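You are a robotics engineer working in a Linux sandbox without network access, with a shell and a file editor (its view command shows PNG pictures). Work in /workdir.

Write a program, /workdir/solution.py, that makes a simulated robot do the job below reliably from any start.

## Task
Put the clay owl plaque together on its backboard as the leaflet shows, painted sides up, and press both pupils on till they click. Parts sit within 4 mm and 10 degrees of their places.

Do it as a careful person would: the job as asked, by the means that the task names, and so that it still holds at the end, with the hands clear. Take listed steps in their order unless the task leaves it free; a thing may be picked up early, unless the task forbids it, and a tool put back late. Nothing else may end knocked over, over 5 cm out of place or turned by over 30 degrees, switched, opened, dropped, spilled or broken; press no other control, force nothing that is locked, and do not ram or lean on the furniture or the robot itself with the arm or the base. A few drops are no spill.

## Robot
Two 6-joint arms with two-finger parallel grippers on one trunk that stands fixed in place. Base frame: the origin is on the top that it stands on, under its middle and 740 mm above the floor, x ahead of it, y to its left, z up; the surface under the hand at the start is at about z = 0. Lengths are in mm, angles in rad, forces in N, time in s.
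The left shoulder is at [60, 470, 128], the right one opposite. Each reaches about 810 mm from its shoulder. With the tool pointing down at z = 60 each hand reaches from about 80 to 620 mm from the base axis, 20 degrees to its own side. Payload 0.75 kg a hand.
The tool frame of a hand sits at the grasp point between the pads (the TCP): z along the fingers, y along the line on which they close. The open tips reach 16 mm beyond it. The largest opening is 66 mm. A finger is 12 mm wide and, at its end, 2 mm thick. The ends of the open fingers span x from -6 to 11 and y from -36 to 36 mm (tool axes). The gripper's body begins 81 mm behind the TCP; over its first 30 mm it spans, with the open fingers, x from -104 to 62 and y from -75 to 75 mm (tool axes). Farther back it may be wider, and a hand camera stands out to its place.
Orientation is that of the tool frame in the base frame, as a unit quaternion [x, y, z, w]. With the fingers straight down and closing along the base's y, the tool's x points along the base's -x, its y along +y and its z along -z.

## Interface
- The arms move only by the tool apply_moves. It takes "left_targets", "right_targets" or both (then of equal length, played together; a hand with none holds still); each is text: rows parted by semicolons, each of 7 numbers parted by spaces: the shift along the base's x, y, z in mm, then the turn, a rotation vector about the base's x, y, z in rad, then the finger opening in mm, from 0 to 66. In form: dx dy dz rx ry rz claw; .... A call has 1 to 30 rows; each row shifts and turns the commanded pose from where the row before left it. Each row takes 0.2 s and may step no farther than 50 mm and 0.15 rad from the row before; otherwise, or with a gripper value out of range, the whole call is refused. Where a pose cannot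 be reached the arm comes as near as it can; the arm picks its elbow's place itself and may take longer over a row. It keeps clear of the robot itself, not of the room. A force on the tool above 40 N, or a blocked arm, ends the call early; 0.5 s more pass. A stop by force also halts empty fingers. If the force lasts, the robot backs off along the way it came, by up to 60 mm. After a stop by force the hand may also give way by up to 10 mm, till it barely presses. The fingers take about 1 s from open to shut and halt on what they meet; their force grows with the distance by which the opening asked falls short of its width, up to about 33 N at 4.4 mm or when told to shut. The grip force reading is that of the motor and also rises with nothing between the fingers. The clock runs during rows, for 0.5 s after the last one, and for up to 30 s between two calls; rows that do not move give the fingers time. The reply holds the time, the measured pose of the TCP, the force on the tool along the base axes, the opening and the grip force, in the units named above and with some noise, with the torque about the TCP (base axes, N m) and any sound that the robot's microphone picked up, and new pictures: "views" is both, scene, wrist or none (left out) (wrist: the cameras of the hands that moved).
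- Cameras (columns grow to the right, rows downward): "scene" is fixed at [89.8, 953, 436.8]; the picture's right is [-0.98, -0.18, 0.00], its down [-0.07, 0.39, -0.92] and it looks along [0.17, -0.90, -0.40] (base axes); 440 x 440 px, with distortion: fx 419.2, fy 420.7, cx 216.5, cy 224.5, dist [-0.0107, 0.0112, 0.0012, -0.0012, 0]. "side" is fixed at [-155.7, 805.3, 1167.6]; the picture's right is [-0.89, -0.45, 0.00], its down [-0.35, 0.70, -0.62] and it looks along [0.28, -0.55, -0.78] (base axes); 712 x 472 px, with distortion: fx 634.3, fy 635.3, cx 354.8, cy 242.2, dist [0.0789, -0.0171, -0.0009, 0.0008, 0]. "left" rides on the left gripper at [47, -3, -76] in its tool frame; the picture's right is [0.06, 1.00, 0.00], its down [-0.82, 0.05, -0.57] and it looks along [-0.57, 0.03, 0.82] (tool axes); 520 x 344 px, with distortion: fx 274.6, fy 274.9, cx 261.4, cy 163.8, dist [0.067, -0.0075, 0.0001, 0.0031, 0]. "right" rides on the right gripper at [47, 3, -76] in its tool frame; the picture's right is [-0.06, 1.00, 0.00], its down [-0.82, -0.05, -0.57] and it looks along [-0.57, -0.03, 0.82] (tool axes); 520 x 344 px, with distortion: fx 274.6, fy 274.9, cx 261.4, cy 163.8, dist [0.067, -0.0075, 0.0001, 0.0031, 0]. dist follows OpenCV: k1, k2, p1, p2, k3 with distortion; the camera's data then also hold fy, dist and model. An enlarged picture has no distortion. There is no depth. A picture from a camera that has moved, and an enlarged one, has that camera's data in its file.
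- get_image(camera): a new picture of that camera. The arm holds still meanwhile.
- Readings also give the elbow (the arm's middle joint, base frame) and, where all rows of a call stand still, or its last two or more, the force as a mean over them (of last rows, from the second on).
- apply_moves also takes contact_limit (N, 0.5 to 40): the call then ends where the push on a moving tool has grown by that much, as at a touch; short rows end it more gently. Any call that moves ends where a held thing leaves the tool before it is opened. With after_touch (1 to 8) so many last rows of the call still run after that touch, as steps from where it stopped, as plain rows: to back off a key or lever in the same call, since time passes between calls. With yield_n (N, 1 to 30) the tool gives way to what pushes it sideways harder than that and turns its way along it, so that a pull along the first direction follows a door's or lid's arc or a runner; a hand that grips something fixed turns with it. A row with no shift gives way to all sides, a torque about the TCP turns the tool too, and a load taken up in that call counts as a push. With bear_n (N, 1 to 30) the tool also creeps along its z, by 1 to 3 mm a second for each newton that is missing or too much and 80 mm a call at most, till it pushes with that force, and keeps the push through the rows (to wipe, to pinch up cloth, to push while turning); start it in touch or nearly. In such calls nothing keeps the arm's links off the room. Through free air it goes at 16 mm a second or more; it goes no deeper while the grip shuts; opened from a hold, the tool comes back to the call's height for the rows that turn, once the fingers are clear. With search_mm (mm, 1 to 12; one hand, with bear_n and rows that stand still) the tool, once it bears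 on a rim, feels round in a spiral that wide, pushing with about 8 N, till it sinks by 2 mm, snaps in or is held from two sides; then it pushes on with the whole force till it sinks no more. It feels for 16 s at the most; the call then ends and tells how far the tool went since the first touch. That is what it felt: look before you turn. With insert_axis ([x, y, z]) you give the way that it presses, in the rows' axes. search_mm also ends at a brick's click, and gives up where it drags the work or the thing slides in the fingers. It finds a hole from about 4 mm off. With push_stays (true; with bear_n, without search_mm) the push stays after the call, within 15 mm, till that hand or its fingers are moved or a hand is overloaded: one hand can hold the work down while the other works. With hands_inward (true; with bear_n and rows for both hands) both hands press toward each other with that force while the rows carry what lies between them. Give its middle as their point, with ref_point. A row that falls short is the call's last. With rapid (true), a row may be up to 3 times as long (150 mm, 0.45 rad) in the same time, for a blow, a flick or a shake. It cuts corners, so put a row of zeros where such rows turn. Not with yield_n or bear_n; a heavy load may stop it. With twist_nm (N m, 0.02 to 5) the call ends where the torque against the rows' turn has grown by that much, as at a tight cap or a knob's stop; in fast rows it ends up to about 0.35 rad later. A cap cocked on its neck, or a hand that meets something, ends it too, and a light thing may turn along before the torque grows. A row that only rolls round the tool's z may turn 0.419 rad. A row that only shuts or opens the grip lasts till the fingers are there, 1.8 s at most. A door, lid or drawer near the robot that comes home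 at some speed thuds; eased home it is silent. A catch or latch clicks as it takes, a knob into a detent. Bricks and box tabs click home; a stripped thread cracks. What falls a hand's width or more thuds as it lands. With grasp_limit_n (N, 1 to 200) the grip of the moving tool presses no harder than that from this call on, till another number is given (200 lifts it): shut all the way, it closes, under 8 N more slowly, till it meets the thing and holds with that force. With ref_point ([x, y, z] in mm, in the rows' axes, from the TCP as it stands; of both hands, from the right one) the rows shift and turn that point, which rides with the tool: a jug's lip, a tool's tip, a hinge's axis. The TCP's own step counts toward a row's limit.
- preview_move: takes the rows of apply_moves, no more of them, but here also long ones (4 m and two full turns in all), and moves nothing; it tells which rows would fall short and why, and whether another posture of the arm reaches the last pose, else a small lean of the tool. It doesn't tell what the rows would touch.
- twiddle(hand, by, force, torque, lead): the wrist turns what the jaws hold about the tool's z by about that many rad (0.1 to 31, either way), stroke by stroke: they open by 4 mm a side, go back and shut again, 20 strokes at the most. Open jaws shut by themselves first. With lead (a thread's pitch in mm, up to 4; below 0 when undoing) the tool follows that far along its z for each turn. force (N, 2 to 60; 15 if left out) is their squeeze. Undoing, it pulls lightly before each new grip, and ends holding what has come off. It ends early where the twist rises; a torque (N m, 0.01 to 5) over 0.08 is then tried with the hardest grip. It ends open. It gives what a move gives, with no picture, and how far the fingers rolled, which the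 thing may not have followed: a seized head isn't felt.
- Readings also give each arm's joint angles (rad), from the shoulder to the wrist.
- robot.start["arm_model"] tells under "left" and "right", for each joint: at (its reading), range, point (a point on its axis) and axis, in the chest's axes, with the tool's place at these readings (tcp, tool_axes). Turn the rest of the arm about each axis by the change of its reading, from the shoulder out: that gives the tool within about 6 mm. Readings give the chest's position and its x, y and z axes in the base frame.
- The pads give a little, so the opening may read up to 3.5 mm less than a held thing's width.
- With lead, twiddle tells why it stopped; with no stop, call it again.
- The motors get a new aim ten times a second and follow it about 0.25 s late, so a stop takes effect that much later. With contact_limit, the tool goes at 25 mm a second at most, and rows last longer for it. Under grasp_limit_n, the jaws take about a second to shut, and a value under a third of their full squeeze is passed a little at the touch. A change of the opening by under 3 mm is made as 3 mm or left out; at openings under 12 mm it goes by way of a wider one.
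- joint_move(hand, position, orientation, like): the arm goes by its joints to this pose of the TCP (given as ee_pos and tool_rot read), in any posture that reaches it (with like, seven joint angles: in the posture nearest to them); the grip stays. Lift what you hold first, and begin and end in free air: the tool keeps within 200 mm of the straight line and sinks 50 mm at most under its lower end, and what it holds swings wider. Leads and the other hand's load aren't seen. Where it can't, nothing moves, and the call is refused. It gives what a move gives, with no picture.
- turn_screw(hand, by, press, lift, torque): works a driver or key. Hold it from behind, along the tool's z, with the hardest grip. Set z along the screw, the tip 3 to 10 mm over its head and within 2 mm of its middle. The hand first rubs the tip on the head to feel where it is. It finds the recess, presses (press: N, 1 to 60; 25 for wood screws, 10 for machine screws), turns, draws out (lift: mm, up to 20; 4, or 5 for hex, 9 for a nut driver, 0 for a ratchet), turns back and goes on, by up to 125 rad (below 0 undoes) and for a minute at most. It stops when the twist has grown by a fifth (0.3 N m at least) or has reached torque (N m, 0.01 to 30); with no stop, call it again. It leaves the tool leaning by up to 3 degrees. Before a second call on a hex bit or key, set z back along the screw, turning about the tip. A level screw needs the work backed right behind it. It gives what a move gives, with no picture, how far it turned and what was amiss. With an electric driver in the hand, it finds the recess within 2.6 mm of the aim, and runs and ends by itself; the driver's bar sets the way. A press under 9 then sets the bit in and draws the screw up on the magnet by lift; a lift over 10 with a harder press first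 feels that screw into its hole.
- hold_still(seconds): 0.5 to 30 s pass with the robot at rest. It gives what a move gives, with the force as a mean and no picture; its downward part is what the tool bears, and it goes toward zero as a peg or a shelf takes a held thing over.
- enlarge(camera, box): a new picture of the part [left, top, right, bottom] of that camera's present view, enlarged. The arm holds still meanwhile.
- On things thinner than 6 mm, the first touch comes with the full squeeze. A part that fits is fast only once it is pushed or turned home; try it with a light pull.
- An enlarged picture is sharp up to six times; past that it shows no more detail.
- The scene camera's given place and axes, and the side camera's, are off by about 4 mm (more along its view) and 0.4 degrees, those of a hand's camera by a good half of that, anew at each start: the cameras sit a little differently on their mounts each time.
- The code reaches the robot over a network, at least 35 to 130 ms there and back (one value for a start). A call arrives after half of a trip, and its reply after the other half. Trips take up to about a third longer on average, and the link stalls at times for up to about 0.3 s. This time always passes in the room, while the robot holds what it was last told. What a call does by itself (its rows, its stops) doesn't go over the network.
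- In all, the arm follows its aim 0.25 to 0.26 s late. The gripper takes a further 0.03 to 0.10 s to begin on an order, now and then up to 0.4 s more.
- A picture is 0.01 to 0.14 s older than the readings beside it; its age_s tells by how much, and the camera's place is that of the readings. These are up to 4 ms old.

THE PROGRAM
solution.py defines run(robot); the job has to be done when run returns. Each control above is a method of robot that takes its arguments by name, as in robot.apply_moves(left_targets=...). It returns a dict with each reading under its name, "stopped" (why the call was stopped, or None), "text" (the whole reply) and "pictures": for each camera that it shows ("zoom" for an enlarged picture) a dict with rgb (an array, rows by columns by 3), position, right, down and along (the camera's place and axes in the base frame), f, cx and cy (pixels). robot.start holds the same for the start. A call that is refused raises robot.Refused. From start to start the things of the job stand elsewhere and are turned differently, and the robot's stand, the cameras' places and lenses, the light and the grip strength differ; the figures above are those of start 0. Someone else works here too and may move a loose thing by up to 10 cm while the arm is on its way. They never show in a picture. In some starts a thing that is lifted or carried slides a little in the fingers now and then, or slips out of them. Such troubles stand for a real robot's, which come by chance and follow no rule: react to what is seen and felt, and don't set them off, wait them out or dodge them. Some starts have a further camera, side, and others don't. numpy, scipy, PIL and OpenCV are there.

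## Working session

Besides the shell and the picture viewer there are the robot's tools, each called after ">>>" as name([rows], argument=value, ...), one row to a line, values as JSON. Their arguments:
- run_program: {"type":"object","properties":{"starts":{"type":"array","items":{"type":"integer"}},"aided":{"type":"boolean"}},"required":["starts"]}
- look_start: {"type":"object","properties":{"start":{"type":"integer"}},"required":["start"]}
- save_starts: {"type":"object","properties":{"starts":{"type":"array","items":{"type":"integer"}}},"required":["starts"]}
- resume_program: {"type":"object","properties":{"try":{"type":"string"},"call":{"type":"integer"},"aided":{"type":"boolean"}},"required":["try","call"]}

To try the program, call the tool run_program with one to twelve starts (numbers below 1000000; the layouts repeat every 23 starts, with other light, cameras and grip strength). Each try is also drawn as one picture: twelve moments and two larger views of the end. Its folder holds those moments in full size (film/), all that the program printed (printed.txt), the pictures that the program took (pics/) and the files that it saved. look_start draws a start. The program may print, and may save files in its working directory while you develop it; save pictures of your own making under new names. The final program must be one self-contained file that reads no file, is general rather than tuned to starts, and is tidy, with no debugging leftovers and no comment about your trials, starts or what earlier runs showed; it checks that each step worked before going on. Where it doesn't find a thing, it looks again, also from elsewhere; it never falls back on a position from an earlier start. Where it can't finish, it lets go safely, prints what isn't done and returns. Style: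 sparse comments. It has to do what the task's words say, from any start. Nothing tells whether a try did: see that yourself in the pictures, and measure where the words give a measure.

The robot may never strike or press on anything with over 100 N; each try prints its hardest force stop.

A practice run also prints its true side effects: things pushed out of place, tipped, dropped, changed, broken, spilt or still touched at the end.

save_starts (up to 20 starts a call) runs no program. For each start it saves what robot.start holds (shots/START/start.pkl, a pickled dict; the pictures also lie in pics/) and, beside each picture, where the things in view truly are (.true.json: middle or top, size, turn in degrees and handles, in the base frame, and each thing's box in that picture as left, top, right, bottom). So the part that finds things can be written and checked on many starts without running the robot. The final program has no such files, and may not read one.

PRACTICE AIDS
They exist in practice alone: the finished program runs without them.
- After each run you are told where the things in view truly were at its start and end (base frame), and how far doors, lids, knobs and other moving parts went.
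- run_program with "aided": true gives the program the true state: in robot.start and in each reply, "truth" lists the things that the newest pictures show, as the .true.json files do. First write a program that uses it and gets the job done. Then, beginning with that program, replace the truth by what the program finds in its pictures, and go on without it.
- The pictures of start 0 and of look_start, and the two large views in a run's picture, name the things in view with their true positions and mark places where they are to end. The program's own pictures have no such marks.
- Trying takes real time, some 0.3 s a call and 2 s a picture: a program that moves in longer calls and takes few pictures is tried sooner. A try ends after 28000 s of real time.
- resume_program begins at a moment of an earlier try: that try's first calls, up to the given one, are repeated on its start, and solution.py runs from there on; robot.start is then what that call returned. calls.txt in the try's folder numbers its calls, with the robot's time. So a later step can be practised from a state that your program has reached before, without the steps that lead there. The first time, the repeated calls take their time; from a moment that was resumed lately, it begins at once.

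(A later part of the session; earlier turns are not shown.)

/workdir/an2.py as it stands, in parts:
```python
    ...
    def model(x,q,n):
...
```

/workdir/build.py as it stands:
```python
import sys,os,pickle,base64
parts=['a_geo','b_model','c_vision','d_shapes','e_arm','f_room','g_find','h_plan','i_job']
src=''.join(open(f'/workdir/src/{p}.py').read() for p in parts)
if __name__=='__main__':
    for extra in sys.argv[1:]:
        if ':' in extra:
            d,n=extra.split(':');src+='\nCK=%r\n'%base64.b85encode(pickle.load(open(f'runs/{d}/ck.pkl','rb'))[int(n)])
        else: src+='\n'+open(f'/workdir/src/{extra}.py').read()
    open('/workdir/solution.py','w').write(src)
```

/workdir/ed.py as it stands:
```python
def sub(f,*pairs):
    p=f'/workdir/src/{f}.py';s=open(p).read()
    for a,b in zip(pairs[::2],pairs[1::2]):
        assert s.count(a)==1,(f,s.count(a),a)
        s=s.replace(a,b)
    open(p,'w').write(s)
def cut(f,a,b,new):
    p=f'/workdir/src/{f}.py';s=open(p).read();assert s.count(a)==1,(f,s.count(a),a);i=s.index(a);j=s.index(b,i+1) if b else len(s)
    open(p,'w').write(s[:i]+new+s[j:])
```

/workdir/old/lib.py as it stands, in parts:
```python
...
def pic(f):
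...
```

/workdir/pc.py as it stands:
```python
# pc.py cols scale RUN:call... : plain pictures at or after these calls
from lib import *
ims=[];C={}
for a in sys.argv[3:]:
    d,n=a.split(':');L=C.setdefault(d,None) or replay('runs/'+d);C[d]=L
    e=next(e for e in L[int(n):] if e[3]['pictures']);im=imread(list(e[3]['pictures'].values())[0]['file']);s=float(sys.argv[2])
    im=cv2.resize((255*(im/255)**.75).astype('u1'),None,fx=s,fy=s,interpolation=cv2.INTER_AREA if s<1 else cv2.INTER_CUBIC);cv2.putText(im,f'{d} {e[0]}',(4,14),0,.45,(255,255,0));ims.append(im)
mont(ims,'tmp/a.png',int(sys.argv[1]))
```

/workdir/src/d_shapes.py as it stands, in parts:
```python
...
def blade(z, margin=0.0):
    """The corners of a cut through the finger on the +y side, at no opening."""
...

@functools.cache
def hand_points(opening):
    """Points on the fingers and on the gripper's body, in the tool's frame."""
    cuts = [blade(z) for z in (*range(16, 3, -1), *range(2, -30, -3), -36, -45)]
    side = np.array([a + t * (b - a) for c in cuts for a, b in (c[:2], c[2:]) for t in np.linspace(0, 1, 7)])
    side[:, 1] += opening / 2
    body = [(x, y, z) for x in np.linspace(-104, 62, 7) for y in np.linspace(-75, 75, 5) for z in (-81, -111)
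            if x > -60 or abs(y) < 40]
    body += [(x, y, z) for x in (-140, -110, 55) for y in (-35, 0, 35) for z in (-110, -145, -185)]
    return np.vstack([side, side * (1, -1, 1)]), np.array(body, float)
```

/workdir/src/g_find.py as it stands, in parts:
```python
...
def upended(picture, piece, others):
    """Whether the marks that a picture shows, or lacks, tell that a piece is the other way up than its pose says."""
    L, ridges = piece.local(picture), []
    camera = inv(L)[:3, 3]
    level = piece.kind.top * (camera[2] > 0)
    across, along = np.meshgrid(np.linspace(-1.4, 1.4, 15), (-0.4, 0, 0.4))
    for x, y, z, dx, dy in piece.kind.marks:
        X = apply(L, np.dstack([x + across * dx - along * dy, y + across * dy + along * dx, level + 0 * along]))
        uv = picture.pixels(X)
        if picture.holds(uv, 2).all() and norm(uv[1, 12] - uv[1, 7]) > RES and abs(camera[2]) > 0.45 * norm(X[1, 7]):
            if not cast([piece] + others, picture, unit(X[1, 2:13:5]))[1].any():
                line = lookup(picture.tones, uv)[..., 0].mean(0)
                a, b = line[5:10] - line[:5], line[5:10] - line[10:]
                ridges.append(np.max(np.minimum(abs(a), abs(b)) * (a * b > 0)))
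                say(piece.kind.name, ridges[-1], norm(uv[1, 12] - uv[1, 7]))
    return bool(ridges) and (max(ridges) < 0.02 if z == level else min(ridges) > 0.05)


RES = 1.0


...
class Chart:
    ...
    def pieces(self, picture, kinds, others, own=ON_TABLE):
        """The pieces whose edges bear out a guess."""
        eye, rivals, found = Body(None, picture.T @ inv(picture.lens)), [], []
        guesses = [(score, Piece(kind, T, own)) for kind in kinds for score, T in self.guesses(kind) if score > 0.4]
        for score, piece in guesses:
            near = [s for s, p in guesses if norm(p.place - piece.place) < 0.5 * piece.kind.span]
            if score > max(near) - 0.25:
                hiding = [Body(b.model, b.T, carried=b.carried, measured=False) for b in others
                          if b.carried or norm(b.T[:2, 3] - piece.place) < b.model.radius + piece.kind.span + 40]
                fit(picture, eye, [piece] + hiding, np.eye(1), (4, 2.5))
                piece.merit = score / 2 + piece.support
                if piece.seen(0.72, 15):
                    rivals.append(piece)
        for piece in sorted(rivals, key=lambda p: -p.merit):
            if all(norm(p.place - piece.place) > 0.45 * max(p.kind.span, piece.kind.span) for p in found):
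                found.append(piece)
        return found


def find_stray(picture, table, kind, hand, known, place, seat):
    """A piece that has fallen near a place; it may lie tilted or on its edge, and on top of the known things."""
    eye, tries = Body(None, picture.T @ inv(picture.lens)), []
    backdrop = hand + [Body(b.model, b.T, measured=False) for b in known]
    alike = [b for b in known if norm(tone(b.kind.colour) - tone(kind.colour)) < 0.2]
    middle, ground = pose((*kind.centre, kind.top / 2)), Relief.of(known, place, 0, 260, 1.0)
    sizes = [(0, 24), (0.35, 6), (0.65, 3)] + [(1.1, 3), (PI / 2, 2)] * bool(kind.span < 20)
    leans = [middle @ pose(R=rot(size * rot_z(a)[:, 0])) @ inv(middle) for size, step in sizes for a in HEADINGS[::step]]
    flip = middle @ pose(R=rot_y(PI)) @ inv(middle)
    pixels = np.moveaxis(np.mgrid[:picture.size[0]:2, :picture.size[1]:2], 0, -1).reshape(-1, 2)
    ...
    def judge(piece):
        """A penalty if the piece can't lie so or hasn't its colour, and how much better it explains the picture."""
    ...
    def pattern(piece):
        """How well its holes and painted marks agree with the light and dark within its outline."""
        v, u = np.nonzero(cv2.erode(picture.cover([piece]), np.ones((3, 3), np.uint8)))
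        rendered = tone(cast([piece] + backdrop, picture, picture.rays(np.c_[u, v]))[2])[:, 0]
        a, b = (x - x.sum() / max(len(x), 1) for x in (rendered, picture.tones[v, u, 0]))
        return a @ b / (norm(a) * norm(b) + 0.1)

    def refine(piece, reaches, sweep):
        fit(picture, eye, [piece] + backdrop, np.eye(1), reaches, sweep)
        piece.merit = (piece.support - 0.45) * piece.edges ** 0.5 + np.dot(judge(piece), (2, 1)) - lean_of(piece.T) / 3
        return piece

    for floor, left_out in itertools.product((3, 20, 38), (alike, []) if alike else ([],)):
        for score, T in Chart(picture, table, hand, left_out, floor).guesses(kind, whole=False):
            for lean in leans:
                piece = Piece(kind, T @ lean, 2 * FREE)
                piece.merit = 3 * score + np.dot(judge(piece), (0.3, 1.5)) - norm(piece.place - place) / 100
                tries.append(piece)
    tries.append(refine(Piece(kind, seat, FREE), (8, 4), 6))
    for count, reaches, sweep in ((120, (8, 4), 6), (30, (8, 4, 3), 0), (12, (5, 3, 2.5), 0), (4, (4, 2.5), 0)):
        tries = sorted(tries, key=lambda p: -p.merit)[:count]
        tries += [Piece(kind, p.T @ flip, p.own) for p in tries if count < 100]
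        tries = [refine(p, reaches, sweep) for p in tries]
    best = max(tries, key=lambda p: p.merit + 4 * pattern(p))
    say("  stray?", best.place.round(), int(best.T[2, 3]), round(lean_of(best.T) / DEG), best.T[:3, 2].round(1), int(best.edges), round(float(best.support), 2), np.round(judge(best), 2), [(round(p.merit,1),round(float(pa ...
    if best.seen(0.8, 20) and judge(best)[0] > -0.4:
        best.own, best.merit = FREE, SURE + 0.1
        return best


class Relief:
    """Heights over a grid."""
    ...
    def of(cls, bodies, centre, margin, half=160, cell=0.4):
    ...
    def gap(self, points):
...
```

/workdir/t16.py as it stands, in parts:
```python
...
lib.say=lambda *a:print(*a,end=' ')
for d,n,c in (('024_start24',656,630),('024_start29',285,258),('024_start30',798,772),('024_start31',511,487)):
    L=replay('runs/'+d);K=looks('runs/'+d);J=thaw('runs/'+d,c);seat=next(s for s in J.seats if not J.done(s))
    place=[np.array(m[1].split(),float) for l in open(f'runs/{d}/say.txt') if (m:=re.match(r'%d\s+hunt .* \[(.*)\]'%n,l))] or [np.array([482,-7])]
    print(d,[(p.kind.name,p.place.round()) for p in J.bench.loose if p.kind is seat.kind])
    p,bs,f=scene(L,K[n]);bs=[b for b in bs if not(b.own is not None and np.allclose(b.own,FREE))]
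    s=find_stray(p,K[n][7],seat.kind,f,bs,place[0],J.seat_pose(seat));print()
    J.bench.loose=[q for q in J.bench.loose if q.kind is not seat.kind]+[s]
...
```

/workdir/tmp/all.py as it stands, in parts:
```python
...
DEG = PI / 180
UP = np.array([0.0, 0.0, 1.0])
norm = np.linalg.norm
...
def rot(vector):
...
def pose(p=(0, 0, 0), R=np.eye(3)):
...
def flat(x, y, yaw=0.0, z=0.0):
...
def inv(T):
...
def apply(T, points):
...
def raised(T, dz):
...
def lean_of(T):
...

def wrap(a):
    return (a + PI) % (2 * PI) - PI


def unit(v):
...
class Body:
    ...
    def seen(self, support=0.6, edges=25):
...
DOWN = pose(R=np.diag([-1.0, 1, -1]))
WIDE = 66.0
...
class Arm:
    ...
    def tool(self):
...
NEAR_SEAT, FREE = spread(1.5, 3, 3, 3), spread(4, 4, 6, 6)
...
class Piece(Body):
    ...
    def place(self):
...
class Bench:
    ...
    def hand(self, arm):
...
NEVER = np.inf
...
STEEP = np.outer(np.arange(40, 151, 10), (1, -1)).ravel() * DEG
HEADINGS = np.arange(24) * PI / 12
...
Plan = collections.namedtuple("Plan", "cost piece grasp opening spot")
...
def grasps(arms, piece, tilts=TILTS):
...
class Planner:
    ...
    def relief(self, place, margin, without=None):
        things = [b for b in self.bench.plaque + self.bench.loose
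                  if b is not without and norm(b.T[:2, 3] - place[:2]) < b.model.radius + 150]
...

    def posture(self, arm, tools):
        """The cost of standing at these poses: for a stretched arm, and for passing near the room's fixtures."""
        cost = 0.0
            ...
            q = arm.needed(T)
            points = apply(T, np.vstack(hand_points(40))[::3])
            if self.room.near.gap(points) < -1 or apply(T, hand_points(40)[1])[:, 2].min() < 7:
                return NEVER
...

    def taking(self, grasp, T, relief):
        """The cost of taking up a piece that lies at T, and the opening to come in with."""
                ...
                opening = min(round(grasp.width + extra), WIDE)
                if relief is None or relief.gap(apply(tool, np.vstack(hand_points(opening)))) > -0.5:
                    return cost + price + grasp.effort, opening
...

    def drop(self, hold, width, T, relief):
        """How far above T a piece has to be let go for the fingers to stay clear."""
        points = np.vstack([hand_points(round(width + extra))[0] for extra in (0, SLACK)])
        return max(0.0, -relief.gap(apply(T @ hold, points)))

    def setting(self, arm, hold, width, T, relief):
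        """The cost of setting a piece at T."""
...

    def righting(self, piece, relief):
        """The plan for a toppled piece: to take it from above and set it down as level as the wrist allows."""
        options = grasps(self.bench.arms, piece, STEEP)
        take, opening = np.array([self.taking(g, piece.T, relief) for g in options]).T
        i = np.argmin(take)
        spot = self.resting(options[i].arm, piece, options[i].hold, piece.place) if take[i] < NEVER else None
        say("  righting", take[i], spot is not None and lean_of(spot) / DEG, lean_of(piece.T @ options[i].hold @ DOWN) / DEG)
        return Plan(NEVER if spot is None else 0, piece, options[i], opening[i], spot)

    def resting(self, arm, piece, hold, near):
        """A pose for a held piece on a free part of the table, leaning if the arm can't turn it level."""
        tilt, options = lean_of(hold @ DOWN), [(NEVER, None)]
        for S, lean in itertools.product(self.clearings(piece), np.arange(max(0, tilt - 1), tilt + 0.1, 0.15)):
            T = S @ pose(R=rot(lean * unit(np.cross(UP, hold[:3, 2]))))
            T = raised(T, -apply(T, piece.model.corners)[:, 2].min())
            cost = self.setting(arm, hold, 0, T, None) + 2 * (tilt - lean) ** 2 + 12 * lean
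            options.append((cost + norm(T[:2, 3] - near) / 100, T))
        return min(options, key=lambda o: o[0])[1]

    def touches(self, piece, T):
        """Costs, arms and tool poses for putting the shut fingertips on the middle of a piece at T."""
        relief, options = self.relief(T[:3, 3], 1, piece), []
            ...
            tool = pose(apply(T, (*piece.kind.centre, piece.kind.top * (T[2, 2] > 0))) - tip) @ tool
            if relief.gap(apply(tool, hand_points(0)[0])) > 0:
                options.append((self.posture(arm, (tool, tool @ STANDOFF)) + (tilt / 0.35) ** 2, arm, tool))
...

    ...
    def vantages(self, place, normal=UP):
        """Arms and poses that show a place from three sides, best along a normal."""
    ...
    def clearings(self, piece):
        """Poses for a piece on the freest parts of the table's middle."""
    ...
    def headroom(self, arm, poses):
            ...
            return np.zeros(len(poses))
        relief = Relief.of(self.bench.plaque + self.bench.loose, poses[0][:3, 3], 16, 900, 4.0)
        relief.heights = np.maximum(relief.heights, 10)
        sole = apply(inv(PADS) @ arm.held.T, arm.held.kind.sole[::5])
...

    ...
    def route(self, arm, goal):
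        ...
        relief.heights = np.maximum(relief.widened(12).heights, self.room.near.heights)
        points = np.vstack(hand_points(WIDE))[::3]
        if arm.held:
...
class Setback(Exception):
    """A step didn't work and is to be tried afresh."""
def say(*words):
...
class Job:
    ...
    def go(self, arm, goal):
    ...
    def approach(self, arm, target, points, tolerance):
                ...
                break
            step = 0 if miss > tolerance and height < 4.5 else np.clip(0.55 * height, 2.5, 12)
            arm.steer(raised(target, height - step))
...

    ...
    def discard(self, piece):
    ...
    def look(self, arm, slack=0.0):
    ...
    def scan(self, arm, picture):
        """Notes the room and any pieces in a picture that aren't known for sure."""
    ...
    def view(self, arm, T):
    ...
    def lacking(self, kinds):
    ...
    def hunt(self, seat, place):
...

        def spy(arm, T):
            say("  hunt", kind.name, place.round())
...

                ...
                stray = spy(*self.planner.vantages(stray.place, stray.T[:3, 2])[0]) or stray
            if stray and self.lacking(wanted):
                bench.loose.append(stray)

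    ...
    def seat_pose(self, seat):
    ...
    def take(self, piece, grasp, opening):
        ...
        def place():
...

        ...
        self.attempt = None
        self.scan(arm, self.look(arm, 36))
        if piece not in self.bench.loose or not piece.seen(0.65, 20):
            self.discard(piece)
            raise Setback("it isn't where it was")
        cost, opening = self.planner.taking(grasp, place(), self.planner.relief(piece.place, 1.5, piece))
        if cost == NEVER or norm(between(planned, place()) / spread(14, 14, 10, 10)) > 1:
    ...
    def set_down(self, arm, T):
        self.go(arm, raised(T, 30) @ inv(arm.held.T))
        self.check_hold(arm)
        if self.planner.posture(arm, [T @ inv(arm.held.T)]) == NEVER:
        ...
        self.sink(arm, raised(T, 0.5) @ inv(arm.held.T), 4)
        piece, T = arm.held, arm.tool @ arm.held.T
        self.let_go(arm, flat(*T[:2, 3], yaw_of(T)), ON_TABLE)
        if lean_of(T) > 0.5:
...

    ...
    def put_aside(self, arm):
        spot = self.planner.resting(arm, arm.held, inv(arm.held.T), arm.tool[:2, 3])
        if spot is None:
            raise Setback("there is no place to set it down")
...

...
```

```bash
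cd /workdir && cat > tmp/e3.py <<'EOF'
from ed import *
sub('g_find',
'''> RES and''','''> 2.3 and''',
'''                say(piece.kind.name, ridges[-1], norm(uv[1, 12] - uv[1, 7]))
''','',
'''(max(ridges) < 0.02 if z == level else min(ridges) > 0.05)


RES = 1.0
''','''(max(ridges) < 0.025 if z == level else min(ridges) > 0.04)
''',
'''                if piece.seen(0.72, 15):
''','''                if piece.seen(0.72, 15) and not upended(picture, piece, hiding):
''',
'''def find_stray(picture, table, kind, hand, known, place, seat):
    """A piece that has fallen near a place; it may lie tilted or on its edge, and on top of the known things."""''',
'''def find_stray(picture, table, kind, hand, known, place, guess):
    """A piece that has fallen near a place, any way up and maybe onto the known things; guess is a likely pose."""''',
'''        piece.merit = (piece.support - 0.45) * piece.edges ** 0.5 + np.dot(judge(piece), (2, 1)) - lean_of(piece.T) / 3
        return piece

    for floor, left_out in itertools.product((3, 20, 38), (alike, []) if alike else ([],)):
''','''        piece.merit = ((piece.support - 0.45) * piece.edges ** 0.5 + np.dot(judge(piece), (2, 1))
                       - lean_of(piece.T) / 3 - 3 * upended(picture, piece, backdrop))
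        return piece

    floors, yaws = ((), HEADINGS) if on_edge(guess) else ((3, 20, 38), (0,))
    for floor, left_out in itertools.product(floors, (alike, []) if alike else ([],)):
''',
'''    tries.append(refine(Piece(kind, seat, FREE), (8, 4), 6))
''','''    tries += [refine(Piece(kind, guess @ middle @ flat(0, 0, yaw) @ inv(middle), FREE), (8, 4), 8) for yaw in yaws]
''',
'''"""How well its holes and painted marks agree''','''"""How well its holes and faces agree''')
sub('a_geo','''def wrap(a):''','''def on_edge(T):
    return abs(T[2, 2]) < 0.5


def wrap(a):''')
cut('i_job','        def spy(','            if stray and self.lacking','''        def spy(arm, T, guess):
            say("  hunt", kind.name, place.round())
            picture = self.view(arm, T)
            self.planner.failed.append((arm, T))
            if self.lacking(wanted):
                return find_stray(picture, arm.table_tone, kind, bench.hand(arm), bench.plaque + bench.loose, place, guess)

        for vantage in self.planner.vantages(place):
            stray = self.lacking(wanted) and spy(*vantage, self.seat_pose(seat))
            if stray and on_edge(stray.T):
                stray = spy(*self.planner.vantages(stray.place, stray.T[:3, 2])[0], stray.T)
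''')
sub('i_job',
'''        self.scan(arm, self.look(arm, 36))
        if piece not in self.bench.loose or not piece.seen(0.65, 20):
            self.discard(piece)
            raise Setback("it isn't where it was")
''','''        picture = self.look(arm, 36)
        self.scan(arm, picture)
        if piece not in self.bench.loose or not piece.seen(0.65, 20):
            self.discard(piece)
            raise Setback("it isn't where it was")
        if upended(picture, piece, self.bench.hand(arm) + [b for b in self.bench.plaque if piece.own is FREE]):
            self.fallen = piece.place
            self.discard(piece)
            raise Setback("it lies the other way up")
'''.replace("[b for b in self.bench.plaque if piece.own is FREE]","self.bench.plaque"))
cut('h_plan','    def righting(','    def touches','''    def righting(self, piece, relief):
        """The plan for a toppled piece: to take it from above and set it down as level as the wrist allows."""
        options, plans = grasps(self.bench.arms, piece, STEEP), []
        take, opening = np.array([self.taking(g, piece.T, relief) for g in options]).T
        for i in np.argsort(take)[:6]:
            cost, spot = self.resting(options[i].arm, piece, options[i].hold, piece.place)
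            plans.append(Plan((take[i] - options[i].effort + cost) / 10, piece, options[i], opening[i], spot))
            say("  righting", round(take[i] - options[i].effort, 1), round(cost, 1), round(options[i].tilt / DEG), spot is not None and round(lean_of(spot) / DEG), round(lean_of(piece.T @ options[i].hold @ DOWN) / DEG))
        return min(plans, key=lambda plan: plan.cost)

    def resting(self, arm, piece, hold, near):
        """The cost and pose of setting a piece on a free part of the table, leaning if the arm can't turn it level."""
        tilt, options = lean_of(hold @ DOWN), [(NEVER, None)]
        for S, lean in itertools.product(self.clearings(piece), np.arange(max(0, tilt - 1.25), tilt + 0.1, 0.12)):
            T = S @ pose(R=rot(lean * unit(np.cross(UP, hold[:3, 2]))))
            T = raised(T, -apply(T, piece.model.corners)[:, 2].min())
            cost = self.setting(arm, hold, 0, T, None) + 2 * (tilt - lean) ** 2 + 20 * lean
            options.append((cost + norm(T[:2, 3] - near) / 100, T))
        return min(options, key=lambda o: o[0])

''')
sub('i_job','''        spot = self.planner.resting(arm, arm.held, inv(arm.held.T), arm.tool[:2, 3])
        if spot is None:''','''        cost, spot = self.planner.resting(arm, arm.held, inv(arm.held.T), arm.tool[:2, 3])
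        if cost == NEVER:''')
EOF
PYTHONPATH=. python3 tmp/e3.py && sed -i "s/('024_start31',511,487))/('024_start31',511,487),('024_start31',454,429))/; s/or \[np.array(\[482,-7\])\]/or [np.array([482,-7]) if n==656 else np.array([184,-49])]/" t16.py && python3 t16.py
```

```text
024_start24 [('eye ring', array([ 343., -376.]))]
  stray? [484.  -8.] 7 47 [ 0.7 -0.   0.7] 26 1.0 [0. 2.] [(np.float64(4.5), 0.65), (np.float64(3.8), 0.67)] 
  righting 0.5 7.2 60 7 29   righting 4.9 4.6 50 0 24   righting 1.3 7.2 60 7 26   righting 1.4 11.2 -60 21 19   righting 1.7 11.2 -60 21 26   righting 2.0 7.2 60 7 19 0.8 right 60 29.8 44.0 low 2.0 [180.  -46.    1.8] 5.2
024_start29 [('medium left wing', array([354., 353.]))]
  stray? [347.  -7.] 43 147 [-0.  -0.5 -0.8] 132 0.98 [0.  1.4] [(np.float64(6.7), 0.85), (np.float64(2.2), 0.78)] 
  righting inf 2.0 40 0 130   righting inf 2.4 40 0 131   righting inf 2.1 40 0 130   righting inf 2.4 40 0 131   righting inf 2.4 -40 0 131   righting inf 2.0 -40 0 130 inf left 40 40 66.0 low 2.0 [ 348.1 -111.6    0. ] 3.8
024_start30 [('beak', array([101., -22.]))]
  stray? [ 378. -135.] 23 89 [-0.3 -0.9  0. ] 47 1.0 [0. 2.] [(np.float64(5.3), 0.01), (np.float64(5.2), 0.01)] 
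  righting 5.1 9.4 -60 21 32   righting 5.1 6.3 60 7 32   righting 5.8 6.8 -50 14 41   righting 5.9 3.5 50 0 41   righting 2.0 9.1 70 14 23   righting 2.0 14.0 -70 34 23 0.9 right 50 30.5 36.0 low 5.0 [462.  -47.1   0. ] 5.0
024_start31 [('foot', array([ 146., -316.]))]
  stray? [140. -91.] 10 91 [ 0.6  0.8 -0. ] 24 0.96 [0. 2.] [(np.float64(4.0), 0.36), (np.float64(4.0), 0.37)] 
  righting 0.4 5.9 -50 14 41   righting 1.9 5.9 -50 14 41   righting 0.0 4.4 60 7 31   righting 0.0 5.1 60 7 31   righting 0.0 8.6 -60 21 31   righting 0.6 8.4 -60 21 31 0.4 right 60 25.2 45.0 low 2.0 [112.1 -85.6   1.9] 5.3Traceback (most recent call last):
  File "/workdir/t16.py", line 5, in <module>
    L=replay('runs/'+d);K=looks('runs/'+d);J=thaw('runs/'+d,c);seat=next(s for s in J.seats if not J.done(s))
                                             ~~~~^^^^^^^^^^^^^
  File "/workdir/lib.py", line 37, in thaw
    ck=pickle.load(open(d+'/ck.pkl','rb'));return _thaw(ck[n if n is not None else max(ck)],None)
                                                        ~~^^^^^^^^^^^^^^^^^^^^^^^^^^^^^^^^^
KeyError: 429
```

```bash
cd /workdir && grep '== seat 8' runs/024_start31/say.txt; c=$(grep '== seat 8' runs/024_start31/say.txt | cut -d' ' -f1); sed -i "s/454,429/454,$c/; s/^for d,n,c in (\(.*\)):$/for d,n,c in (\1)[int(sys.argv[1]):]:/" t16.py; sed -i "s/s=find_stray(p,K\[n\]\[7\],seat.kind,f,bs,/s=find_stray(p,K[n][7],seat.kind,f,[b for b in bs if norm(b.place-(132,-66))>9],/" t16.py; python3 t16.py 4
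```

```text
423 == seat 8 foot t 744.3
024_start31 [('foot', array([ 459., -199.])), ('foot', array([ 146., -316.]))]
  stray? [132. -66.] 8 177 [-0. -0. -1.] 54 0.91 [0. 2.] [(np.float64(4.3), 0.89), (np.float64(2.1), 0.9)] 
  righting 0.0 34.4 150 92 31   righting 0.0 40.4 -150 113 31   righting 2.2 35.3 150 92 31   righting 4.5 40.5 -150 113 31   righting 0.4 35.2 150 92 33   righting 3.0 40.5 -150 113 33 3.4 right 150 25.2 45.0 low 2.0 [121.9 -48.4   6.9] 5.8
```

```bash
cd /workdir && echo "GONE=(459,-199)" > src/x5.py && python3 build.py dev x4 x5 024_start31:423
```

```text
(no output)
```

>>> resume_program(try="024_start31", call=450)

```text
start 31: the program ran to its end; ended at 1300 s after 359 calls; force stops 20, the hardest at 43 N; side effects: pq branch is still touched; pq foot is still touched; picture: runs/027_start31/film.png
truly, at the start (base frame, mm): plaque backboard middle [335.0, -60.0, 26.0], turned -90.0 degrees; long breast piece middle [255.0, 104.0, 5.0], turned -87.0 degrees; medium breast piece middle [393.0, 125.0, 5.0], turned -104.0 degrees; short breast piece middle [392.0, -236.0, 5.0], turned -88.0 degrees; long left wing middle [185.0, 325.0, 5.0], turned -3.0 degrees; medium left wing middle [71.0, 173.0, 5.0], turned 170.0 degrees; short left wing middle [264.0, 173.0, 5.0], turned -84.0 degrees; long right wing middle [512.0, -475.0, 5.0], turned 32.0 degrees; medium right wing middle [134.0, -118.0, 5.0], turned -112.0 degrees; short right wing middle [401.0, -380.0, 5.0], turned 118.0 degrees; owl head middle [573.0, 225.0, 5.0], turned 10.0 degrees; owl face middle [539.0, -345.0, 10.0], turned 117.0 degrees; owl beak middle [347.0, -301.0, 7.0], turned -88.0 degrees; eye ring middle [385.0, -513.0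, 5.0], turned -177.0 degrees; eye ring middle [68.0, -183.0, 5.0], turned 88.0 degrees; clay branch middle [382.0, 293.0, 10.0], turned 21.0 degrees
truly, at the end (base frame, mm): plaque backboard middle [336.0, -57.0, 26.0], turned -91.0 degrees; long breast piece middle [316.0, -58.0, 19.0], turned -91.0 degrees; medium breast piece middle [335.0, -57.0, 29.0], turned -91.0 degrees; short breast piece middle [392.0, -236.0, 5.0], turned -88.0 degrees; long left wing middle [327.0, -3.0, 19.0], turned -95.0 degrees; medium left wing middle [342.0, -4.0, 29.0], turned -95.0 degrees; short left wing middle [264.0, 173.0, 5.0], turned -84.0 degrees; long right wing middle [325.0, -111.0, 19.0], turned -88.0 degrees; medium right wing middle [340.0, -110.0, 29.0], turned -89.0 degrees; short right wing middle [401.0, -380.0, 5.0], turned 118.0 degrees; owl head middle [421.0, -59.0, 19.0], turned -91.0 degrees; owl face middle [539.0, -345.0, 10.0], turned 117.0 degrees; owl beak middle [347.0, -301.0, 7.0], turned -88.0 degrees; eye ring middle [385.0, -513.0, 5.0], turned -177.0 degrees; eye ring middle [68.0, -183.0, 5.0], turned 88.0 degrees; clay branch middle [242.0, -55.0, 23.0], turned -91.0 degrees
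CRASH Setback('foot: stopped in row 3 (right hand): the force on the tool passed its limit at 40 N (the readings are from after the stop); the commanded pose is now the measured one')
```

```bash
cd /workdir && cut -c1-170 runs/027_start31/say.txt
```

```text
0 == seat 8 foot t 796.3
0   hunt foot [188. -45.]
3   look r [('branch', 286, 0.67), ('medium br', 76, 0.5)]
3   stray? [132. -66.] 9 176 [ 0. -0. -1.] 53 0.94 [0. 2.] [(np.float64(4.6), 0.9), (np.float64(2.4), 0.89)]
3   seated [-101.7  -25.5  -14.4    1.9  176.3   -3.7] 53 0.94
3   righting 0.0 36.9 -140 103 37
3   righting 0.0 34.4 150 92 27
3   righting 0.0 40.4 -150 113 27
3   righting 1.6 35.3 150 92 27
3   righting 3.4 40.5 -150 113 27
3   righting 1.3 35.2 150 92 32
3 foot 3.4 right tilt 150 open 45.0 relay
5   look r []
7   look r []
12   approach 5 0.6 0.4
16   gripped 23.5 of 25.2 miss [0.1 0.7 0. ]
18   look r []
18   hold [-0.5 -0.1 -0.2 -0.6  0.4 -0. ] 82 0.99
21   look r []
21   hold [-0.3  0.   0.8 -0.1  0.4  0.2] 79 0.87
31   SETBACK stopped in row 3 (right hand): the force on the tool passed its limit at 42 N (the readings are from after the stop); the commanded pose is now the measured 
36   look r []
36   hold [-0.   0.   0.  -0.  -0.1 -0. ] 79 0.95
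50   SETBACK stopped in row 3 (right hand): the force on the tool passed its limit at 43 N (the readings are from after the stop); the commanded pose is now the measured 
55   look r []
55   hold [-0.   0.   0.   0.1  0.2  0.1] 80 0.9
67   SETBACK stopped in row 3 (right hand): the force on the tool passed its limit at 40 N (the readings are from after the stop); the commanded pose is now the measured 
72   look r []
72   hold [-0.  -0.  -0.   0.  -0.  -0.1] 80 0.92
87   SETBACK stopped in row 3 (right hand): the force on the tool passed its limit at 40 N (the readings are from after the stop); the commanded pose is now the measured 
92   look r []
92   hold [-0.  0.  0.  0. -0.  0.] 80 0.96
103   SETBACK stopped in row 3 (right hand): the force on the tool passed its limit at 40 N (the readings are from after the stop); the commanded pose is now the measured
108   look r []
108   hold [-0.   0.   0.   0.1  0.   0.1] 79 0.95
120   SETBACK stopped in row 3 (right hand): the force on the tool passed its limit at 40 N (the readings are from after the stop); the commanded pose is now the measured
125   look r []
125   hold [ 0.   0.  -0.   0.  -0.1  0. ] 79 0.92
137   SETBACK stopped in row 3 (right hand): the force on the tool passed its limit at 40 N (the readings are from after the stop); the commanded pose is now the measured
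142   look r []
142   hold [-0.  -0.   0.   0.1  0.1 -0.1] 80 0.91
155   SETBACK stopped in row 3 (right hand): the force on the tool passed its limit at 40 N (the readings are from after the stop); the commanded pose is now the measured
160   look r []
160   hold [ 0.   0.  -0.   0.1 -0.1  0.1] 79 0.95
172   SETBACK stopped in row 3 (right hand): the force on the tool passed its limit at 40 N (the readings are from after the stop); the commanded pose is now the measured
177   look r []
177   hold [-0.   0.   0.   0.2 -0.2  0.1] 80 0.96
190   SETBACK stopped in row 2 (right hand): the force on the tool passed its limit at 40 N (the readings are from after the stop); the commanded pose is now the measured
195   look r []
195   hold [-0.   0.  -0.   0.5  1.   0.3] 80 0.92
203   SETBACK stopped in row 3 (right hand): the force on the tool passed its limit at 40 N (the readings are from after the stop); the commanded pose is now the measured
208   look r []
208   hold [ 0.   0.  -0.   0.1  0.   0.1] 80 0.96
219   SETBACK stopped in row 3 (right hand): the force on the tool passed its limit at 40 N (the readings are from after the stop); the commanded pose is now the measured
224   look r []
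224   hold [-0.  -0.  -0.   0.1  0.1 -0. ] 81 0.95
235   SETBACK stopped in row 3 (right hand): the force on the tool passed its limit at 40 N (the readings are from after the stop); the commanded pose is now the measured
240   look r []
240   hold [-0.   0.  -0.   0.   0.1  0. ] 81 0.96
254   SETBACK stopped in row 3 (right hand): the force on the tool passed its limit at 40 N (the readings are from after the stop); the commanded pose is now the measured
259   look r []
259   hold [-0.  -0.  -0.   0.   0.3 -0.1] 81 0.91
271   SETBACK stopped in row 3 (right hand): the force on the tool passed its limit at 40 N (the readings are from after the stop); the commanded pose is now the measured
276   look r []
276   hold [ 0.   0.  -0.  -0.1  0.1 -0. ] 81 0.93
290   SETBACK stopped in row 2 (right hand): the force on the tool passed its limit at 42 N (the readings are from after the stop); the commanded pose is now the measured
295   look r []
295   hold [-0.  -0.   0.  -0.1  0.1 -0.1] 82 0.91
308   SETBACK stopped in row 2 (right hand): the force on the tool passed its limit at 40 N (the readings are from after the stop); the commanded pose is now the measured
313   look r []
313   hold [-0.  0.  0. -0.  0.  0.] 82 0.9
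326   SETBACK stopped in row 2 (right hand): the force on the tool passed its limit at 40 N (the readings are from after the stop); the commanded pose is now the measured
331   look r []
331   hold [-0. -0.  0. -0.  0. -0.] 82 0.91
343   SETBACK stopped in row 1 (right hand): the force on the tool passed its limit at 40 N (the readings are from after the stop); the commanded pose is now the measured
348   look r []
348   hold [-0.   0.  -0.  -0.1  0.  -0. ] 83 0.9
359   SETBACK stopped in row 3 (right hand): the force on the tool passed its limit at 40 N (the readings are from after the stop); the commanded pose is now the measured
359 Traceback (most recent call last):
  File "solution.py", line 2067, in run
    resumed(job)
    ~~~~~~~^^^^^
  File "solution.py", line 2083, in resumed
    job.fill(seat)
    ~~~~~~~~^^^^^^
  File "solution.py", line 2052, in _f
    return _fill(s,seat)
  File "solution.py", line 1968, in fill
    self.insist(seat.kind.name, lambda: self.advance(seat), lambda: self.done(seat), 20)
    ~~~~~~~~~~~^^^^^^^^^^^^^^^^^^^^^^^^^^^^^^^^^^^^^^^^^^^^^^^^^^^^^^^^^^^^^^^^^^^^^^^^^
  File "solution.py", line 1946, in insist
    raise Setback(f"{what}: {reason}")
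<run_path>.Setback: foot: stopped in row 3 (right hand): the force on the tool passed its limit at 40 N (the readings are from after the stop); the commanded pose is now 
```

```bash
cd /workdir && cat > tmp/e4.py <<'EOF'
from ed import *
sub('h_plan',
''' or apply(T, hand_points(40)[1])[:, 2].min() < 7:''',':',
'''    def posture(self, arm, tools):''','''    def overview(self, without=None):
        """A coarse relief of all the things, with a wide margin."""
        things = [b for b in self.bench.plaque + self.bench.loose if b is not without]
        return Relief.of(things, np.array([300, 0]), 18, 800, 4.0)

    def posture(self, arm, tools):''',
'''        relief = Relief.of(self.bench.plaque + self.bench.loose, poses[0][:3, 3], 16, 900, 4.0)
''','''        relief = self.overview()
''')
cut('h_plan','    def righting(','    def touches','''    def righting(self, piece, relief):
        """The plan for a toppled piece: to take it from above and set it down as level as the wrist allows."""
        overview, plans = self.overview(piece), [Plan(NEVER, piece, None, None, None)]
        options = [(*self.taking(g, piece.T, relief), g) for g in grasps(self.bench.arms, piece, STEEP)
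                   if overview.gap(apply(piece.T @ g.hold, BULK)) > 9]
        for sign in (1, -1):
            for take, opening, g in sorted((o for o in options if o[2].tilt * sign > 0), key=lambda o: o[0])[:3]:
                cost, spot = self.resting(g.arm, piece, g.hold, piece.place)
                plans.append(Plan((take - g.effort + cost) / 10, piece, g, opening, spot))
                say("  righting", round(take - g.effort, 1), round(cost, 1), round(g.tilt / DEG), spot is not None and round(lean_of(spot) / DEG), round(lean_of(piece.T @ g.hold @ DOWN) / DEG))
        return min(plans, key=lambda plan: plan.cost)

    def resting(self, arm, piece, hold, near):
        """The cost and pose of setting a piece on a free part of the table, leaning if the arm can't turn it level."""
        overview, tilt, options = self.overview(piece), lean_of(hold @ DOWN), [(NEVER, None)]
        for S, lean in itertools.product(self.clearings(piece), np.arange(max(0, tilt - 1.25), tilt + 0.1, 0.12)):
            T = S @ pose(R=rot(lean * unit(np.cross(UP, hold[:3, 2]))))
            T = raised(T, -apply(T, piece.model.corners)[:, 2].min())
            if overview.gap(apply(T @ hold, BULK)) > 9:
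                cost = self.setting(arm, hold, 0, T, None) + 2 * (tilt - lean) ** 2 + 20 * lean
                options.append((cost + norm(T[:2, 3] - near) / 100, T))
        return min(options, key=lambda o: o[0])

''')
cut('d_shapes','@functools.cache\ndef hand_points',None,'''BULK = np.array([(x, y, z) for x in np.linspace(-104, 62, 7) for y in np.linspace(-75, 75, 5) for z in (-81, -111)
                 if x > -60 or abs(y) < 40] + list(itertools.product((-140, -110, 55), (-35, 0, 35), (-110, -145, -185))))


@functools.cache
def finger_points(opening):
    cuts = [blade(z) for z in (*range(16, 3, -1), *range(2, -30, -3), -36, -45)]
    side = np.array([a + t * (b - a) for c in cuts for a, b in (c[:2], c[2:]) for t in np.linspace(0, 1, 7)])
    side[:, 1] += opening / 2
    return np.vstack([side, side * (1, -1, 1)])


def hand_points(opening):
    """Points on the fingers and on the gripper's bulk, in the tool's frame."""
    return np.vstack([finger_points(opening), BULK])
''')
sub('h_plan','np.vstack(hand_points(40))[::3]','hand_points(40)[::3]','np.vstack(hand_points(opening))','hand_points(opening)',
'hand_points(round(width + extra))[0]','finger_points(round(width + extra))','hand_points(0)[0]','finger_points(0)','np.vstack(hand_points(WIDE))[::3]','hand_points(WIDE)[::3]')
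sub('i_job','''            step = 0 if miss > tolerance''','''            if arm.push - arm.free_push > 20:
                raise Setback("the hand has met something")
            step = 0 if miss > tolerance''',
'''        self.go(arm, raised(T, 30) @ inv(arm.held.T))
''','''        self.attempt = arm, T @ inv(arm.held.T)
        self.go(arm, raised(T, 30) @ inv(arm.held.T))
''',
'''        piece, T = arm.held, arm.tool @ arm.held.T
''','''        piece, T, self.attempt = arm.held, arm.tool @ arm.held.T, None
''')
EOF
PYTHONPATH=. python3 tmp/e4.py && grep -n hand_points src/*.py | cut -c1-140; python3 t16.py 0 | cut -c1-400;  python3 build.py dev x4 x5 024_start31:423
```

```text
src/d_shapes.py:199:def hand_points(opening):
src/h_plan.py:55:            points = apply(T, hand_points(40)[::3])
src/h_plan.py:69:                if relief is None or relief.gap(apply(tool, hand_points(opening))) > -0.5:
src/h_plan.py:225:        points = hand_points(WIDE)[::3]
024_start24 [('eye ring', array([ 343., -376.]))]
  stray? [484.  -8.] 7 47 [ 0.7 -0.   0.7] 26 1.0 [0. 2.] [(np.float64(4.5), 0.65), (np.float64(3.8), 0.67)] 
  righting 0.5 9.2 60 7 29   righting 4.9 5.5 50 0 24   righting 1.3 8.7 60 7 26   righting 1.4 11.6 -60 21 19   righting 1.7 11.3 -60 21 26   righting 1.6 11.6 -60 21 19 1.0 right 60 29.8 44 low 2.0 [150.  -88.    1.8] 4.9
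024_start29 [('medium left wing', array([354., 353.]))]
  stray? [347.  -7.] 43 147 [-0.  -0.5 -0.8] 132 0.98 [0.  1.4] [(np.float64(6.7), 0.85), (np.float64(2.2), 0.78)] 
  righting inf 31.0 140 68 49   righting inf 34.0 150 78 43   righting inf 35.7 150 85 44   righting inf 40.9 -150 106 44   righting inf 38.9 -150 99 43   righting inf 41.0 -150 106 44 Traceback (most recent call last):
  File "/workdir/t16.py", line 11, in <module>
    t=time.time();plan=J.planner.choose(s,J.seat_pose(seat));print(round(plan.cost,1),plan.grasp.arm.side,round(plan.grasp.tilt/DEG),plan.grasp.width,plan.opening,'low',apply(plan.grasp.hold,blade(16))[:,2].min().round(),plan.spot is not None and plan.spot[:3,3],round(time.time()-t,1))
                                                                                      ^^^^^^^^^^^^^^
AttributeError: 'NoneType' object has no attribute 'arm'
```

>>> resume_program(try="024_start31", call=450)

```text
start 31: the program ran to its end; ended at 1032 s after 105 calls; force stops 0; side effects: none; picture: runs/028_start31/film.png
truly, at the start (base frame, mm): plaque backboard middle [335.0, -60.0, 26.0], turned -90.0 degrees; long breast piece middle [255.0, 104.0, 5.0], turned -87.0 degrees; medium breast piece middle [393.0, 125.0, 5.0], turned -104.0 degrees; short breast piece middle [392.0, -236.0, 5.0], turned -88.0 degrees; long left wing middle [185.0, 325.0, 5.0], turned -3.0 degrees; medium left wing middle [71.0, 173.0, 5.0], turned 170.0 degrees; short left wing middle [264.0, 173.0, 5.0], turned -84.0 degrees; long right wing middle [512.0, -475.0, 5.0], turned 32.0 degrees; medium right wing middle [134.0, -118.0, 5.0], turned -112.0 degrees; short right wing middle [401.0, -380.0, 5.0], turned 118.0 degrees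; owl head middle [573.0, 225.0, 5.0], turned 10.0 degrees; owl face middle [539.0, -345.0, 10.0], turned 117.0 degrees; owl beak middle [347.0, -301.0, 7.0], turned -88.0 degrees; eye ring middle [385.0, -513.0, 5.0], turned -177.0 degrees; eye ring middle [68.0, -183.0, 5.0], turned 88.0 degrees; clay branch middle [382.0, 293.0, 10.0], turned 21.0 degrees
truly, at the end (base frame, mm): plaque backboard middle [336.0, -60.0, 26.0], turned -90.0 degrees; long breast piece middle [316.0, -62.0, 19.0], turned -89.0 degrees; medium breast piece middle [335.0, -60.0, 29.0], turned -90.0 degrees; short breast piece middle [392.0, -236.0, 5.0], turned -88.0 degrees; long left wing middle [326.0, -7.0, 19.0], turned -93.0 degrees; medium left wing middle [341.0, -7.0, 29.0], turned -93.0 degrees; short left wing middle [264.0, 173.0, 5.0], turned -84.0 degrees; long right wing middle [326.0, -115.0, 19.0], turned -86.0 degrees; medium right wing middle [342.0, -113.0, 29.0], turned -88.0 degrees; short right wing middle [401.0, -380.0, 5.0], turned 118.0 degrees; owl head middle [421.0, -60.0, 19.0], turned -90.0 degrees; owl face middle [539.0, -345.0, 10.0], turned 117.0 degrees; owl beak middle [347.0, -301.0, 7.0], turned -88.0 degrees; eye ring middle [385.0, -513.0, 5.0], turned -177.0 degrees; eye ring middle [68.0, -183.0, 5.0], turned 88.0 degrees; clay branch middle [242.0, -62.0, 24.0], turned -90.0 degrees
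```

```bash
cd /workdir && cut -c1-150 runs/028_start31/say.txt | head -120
```

```text
0 == seat 8 foot t 796.3
0   hunt foot [188. -45.]
3   look r [('branch', 292, 0.67), ('medium le', 48, 0.77), ('medium br', 75, 0.55)]
3   stray? [132. -66.] 9 176 [ 0.  -0.1 -1. ] 55 0.96 [0. 2.] [(np.float64(4.8), 0.89), (np.float64(2.4), 0.89)]
3   seated [-101.7  -25.4  -14.2    1.9  176.3   -5.2] 55 0.96
3   righting 0.0 36.6 150 92 27
3   righting 1.1 36.1 150 92 27
3   righting 1.5 36.0 150 92 33
3   righting 0.0 37.1 -140 103 37
3   righting 0.0 40.6 -150 113 27
3   righting 2.6 41.2 -150 113 27
3 foot 3.7 right tilt 150 open 45 relay
5   look r []
7   look r []
12   approach 5 0.5 0.8
16   gripped 23.7 of 25.2 miss [-0.6 -0.4 -0.1]
18   look r []
18   hold [-0.7 -0.2 -0.2 -1.3  0.5 -0.2] 81 1.0
20   look r [('long left', 65, 0.74)]
20   hold [-0.3  0.   0.7 -0.6 -0.4 -0.2] 79 0.91
21   SETBACK out of reach
26   look r [('long left', 23, 0.57)]
26   hold [-0.   0.   0.   0.2  0.6  0.2] 78 0.94
30   approach 4 0.2 0.6
33   lost sight of foot 78
34   hunt foot [216.  68.]
37   look r [('medium le', 147, 0.79)]
37   stray? [222.  69.] 10 92 [-1.  0. -0.] 20 1.0 [0. 2.] [(np.float64(3.9), 0.38), (np.float64(3.7), 0.4)]
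37   hunt foot [216.  68.]
40   look r [('medium le', 69, 0.8)]
40   stray? [224.  69.] 4 90 [ 1.  -0.1  0. ] 51 0.76 [0. 2.] [(np.float64(3.7), 0.8), (np.float64(0.8), 0.8)]
40   hunt foot [216.  68.]
42   look r [('medium br', 26, 0.5)]
42   stray? [222.  69.] 12 95 [ 1.  -0.1 -0.1] 25 0.96 [0. 2.] [(np.float64(4.0), -0.06), (np.float64(4.0), -0.05)]
42   hunt foot [216.  68.]
44   look r []
44   stray? [224.  71.] 5 89 [ 1.  -0.1  0. ] 52 0.81 [0. 2.] [(np.float64(4.1), 0.7), (np.float64(0.9), 0.71)]
44   seated [-10.4 111.  -18.9   2.2  88.4  -3.5] 52 0.81
44   righting 0.5 7.0 70 14 19
44   righting 0.5 7.0 70 14 19
44   righting 0.0 10.1 80 22 9
44   righting 0.5 5.8 -50 14 39
44   righting 0.5 8.4 -60 21 29
44   righting 0.0 12.8 -70 34 19
44 foot 0.6 left tilt -50 open 39 relay
49   look l [('backboard', 55, 0.73)]
51   look l [('backboard', 42, 0.79)]
56   approach 5 1.1 -1.0
60   gripped 23.5 of 25.2 miss [-0.7 -0.2  0. ]
62   look l [('branch', 191, 0.79)]
62   hold [-0.   0.1 -0.7  0.3 -0.5 -0.1] 102 0.97
65   look l []
65   hold [ 0.1 -0.1 -0.1  0.2  0.2 -0.1] 92 1.0
69   approach 4 1.6 -1.3
72 foot 0.4 left tilt -10 open 45.0 
74   look l []
76   look l []
79   approach 3 0.4 0.1
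83   gripped 23.5 of 25.2 miss [-0.6  0.2 -0.3]
85   look l []
85   hold [ 0.5  0.1  0.2 -0.   0.4  0.3] 84 1.0
88   look l [('branch', 162, 0.69)]
88   hold [-0.   0.   0.1 -0.1  0.5 -0.1] 79 1.0
91   look l [('branch', 250, 0.79)]
91   hold [-0. -0. -0.  0. -0.  0.] 78 0.99
96   approach 5 0.4 -0.6
99   sunk True drop 0.0 [ 0.5 -1.9  0.7 -0.1  0.   0. ] 6.23
100   look l [('branch', 212, 0.67)]
100   hold [-0.1 -0.1  0.   0.5 -0.4  0.2] 102 0.94
104   look l [('branch', 169, 0.66)]
104   seated [ 0.5 -1.1  0.5  0.4  0.4  0.3] 67 0.67
```

```bash
cd /workdir && python3 pc.py 4 0.8 028_start31:3 028_start31:7 028_start31:18 028_start31:26 028_start31:37 028_start31:40 028_start31:51 028_start31:65 028_start31:74 028_start31:85 028_start31:100 028_start31:104
```

```text
(no output)
```

View /workdir/tmp/a.png

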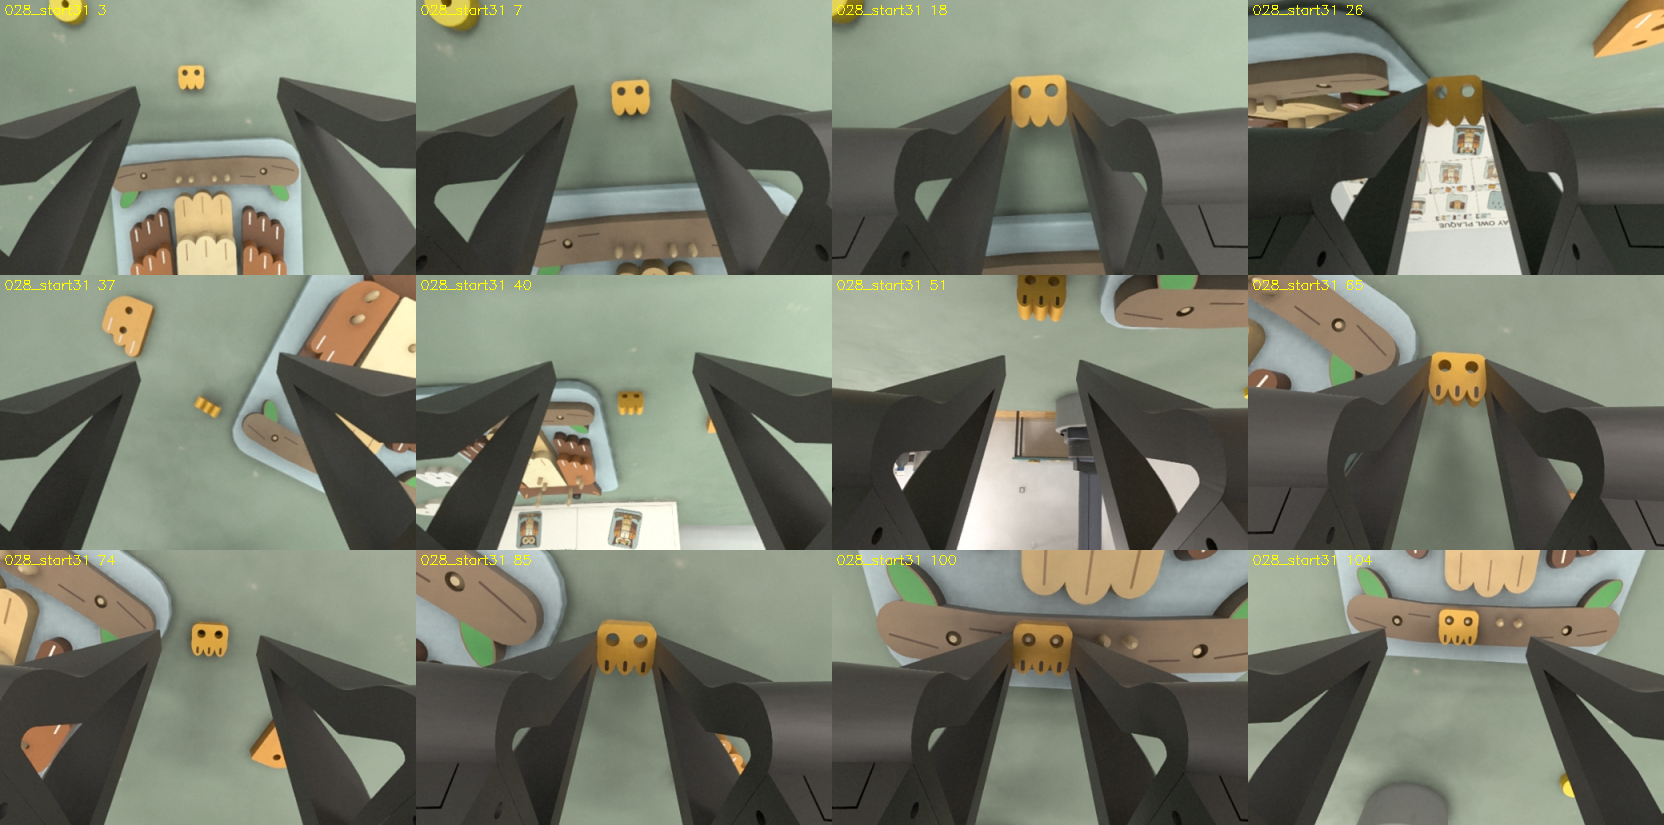

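```bash
cd /workdir && cat > tmp/e5.py <<'EOF'
from ed import *
sub('g_find','if best.seen(0.8, 20) and','if best.seen(0.7 if on_edge(guess) else 0.8, 20) and')
EOF
PYTHONPATH=. python3 tmp/e5.py; python3 build.py dev x4 024_start30:772
```

```text
(no output)
```

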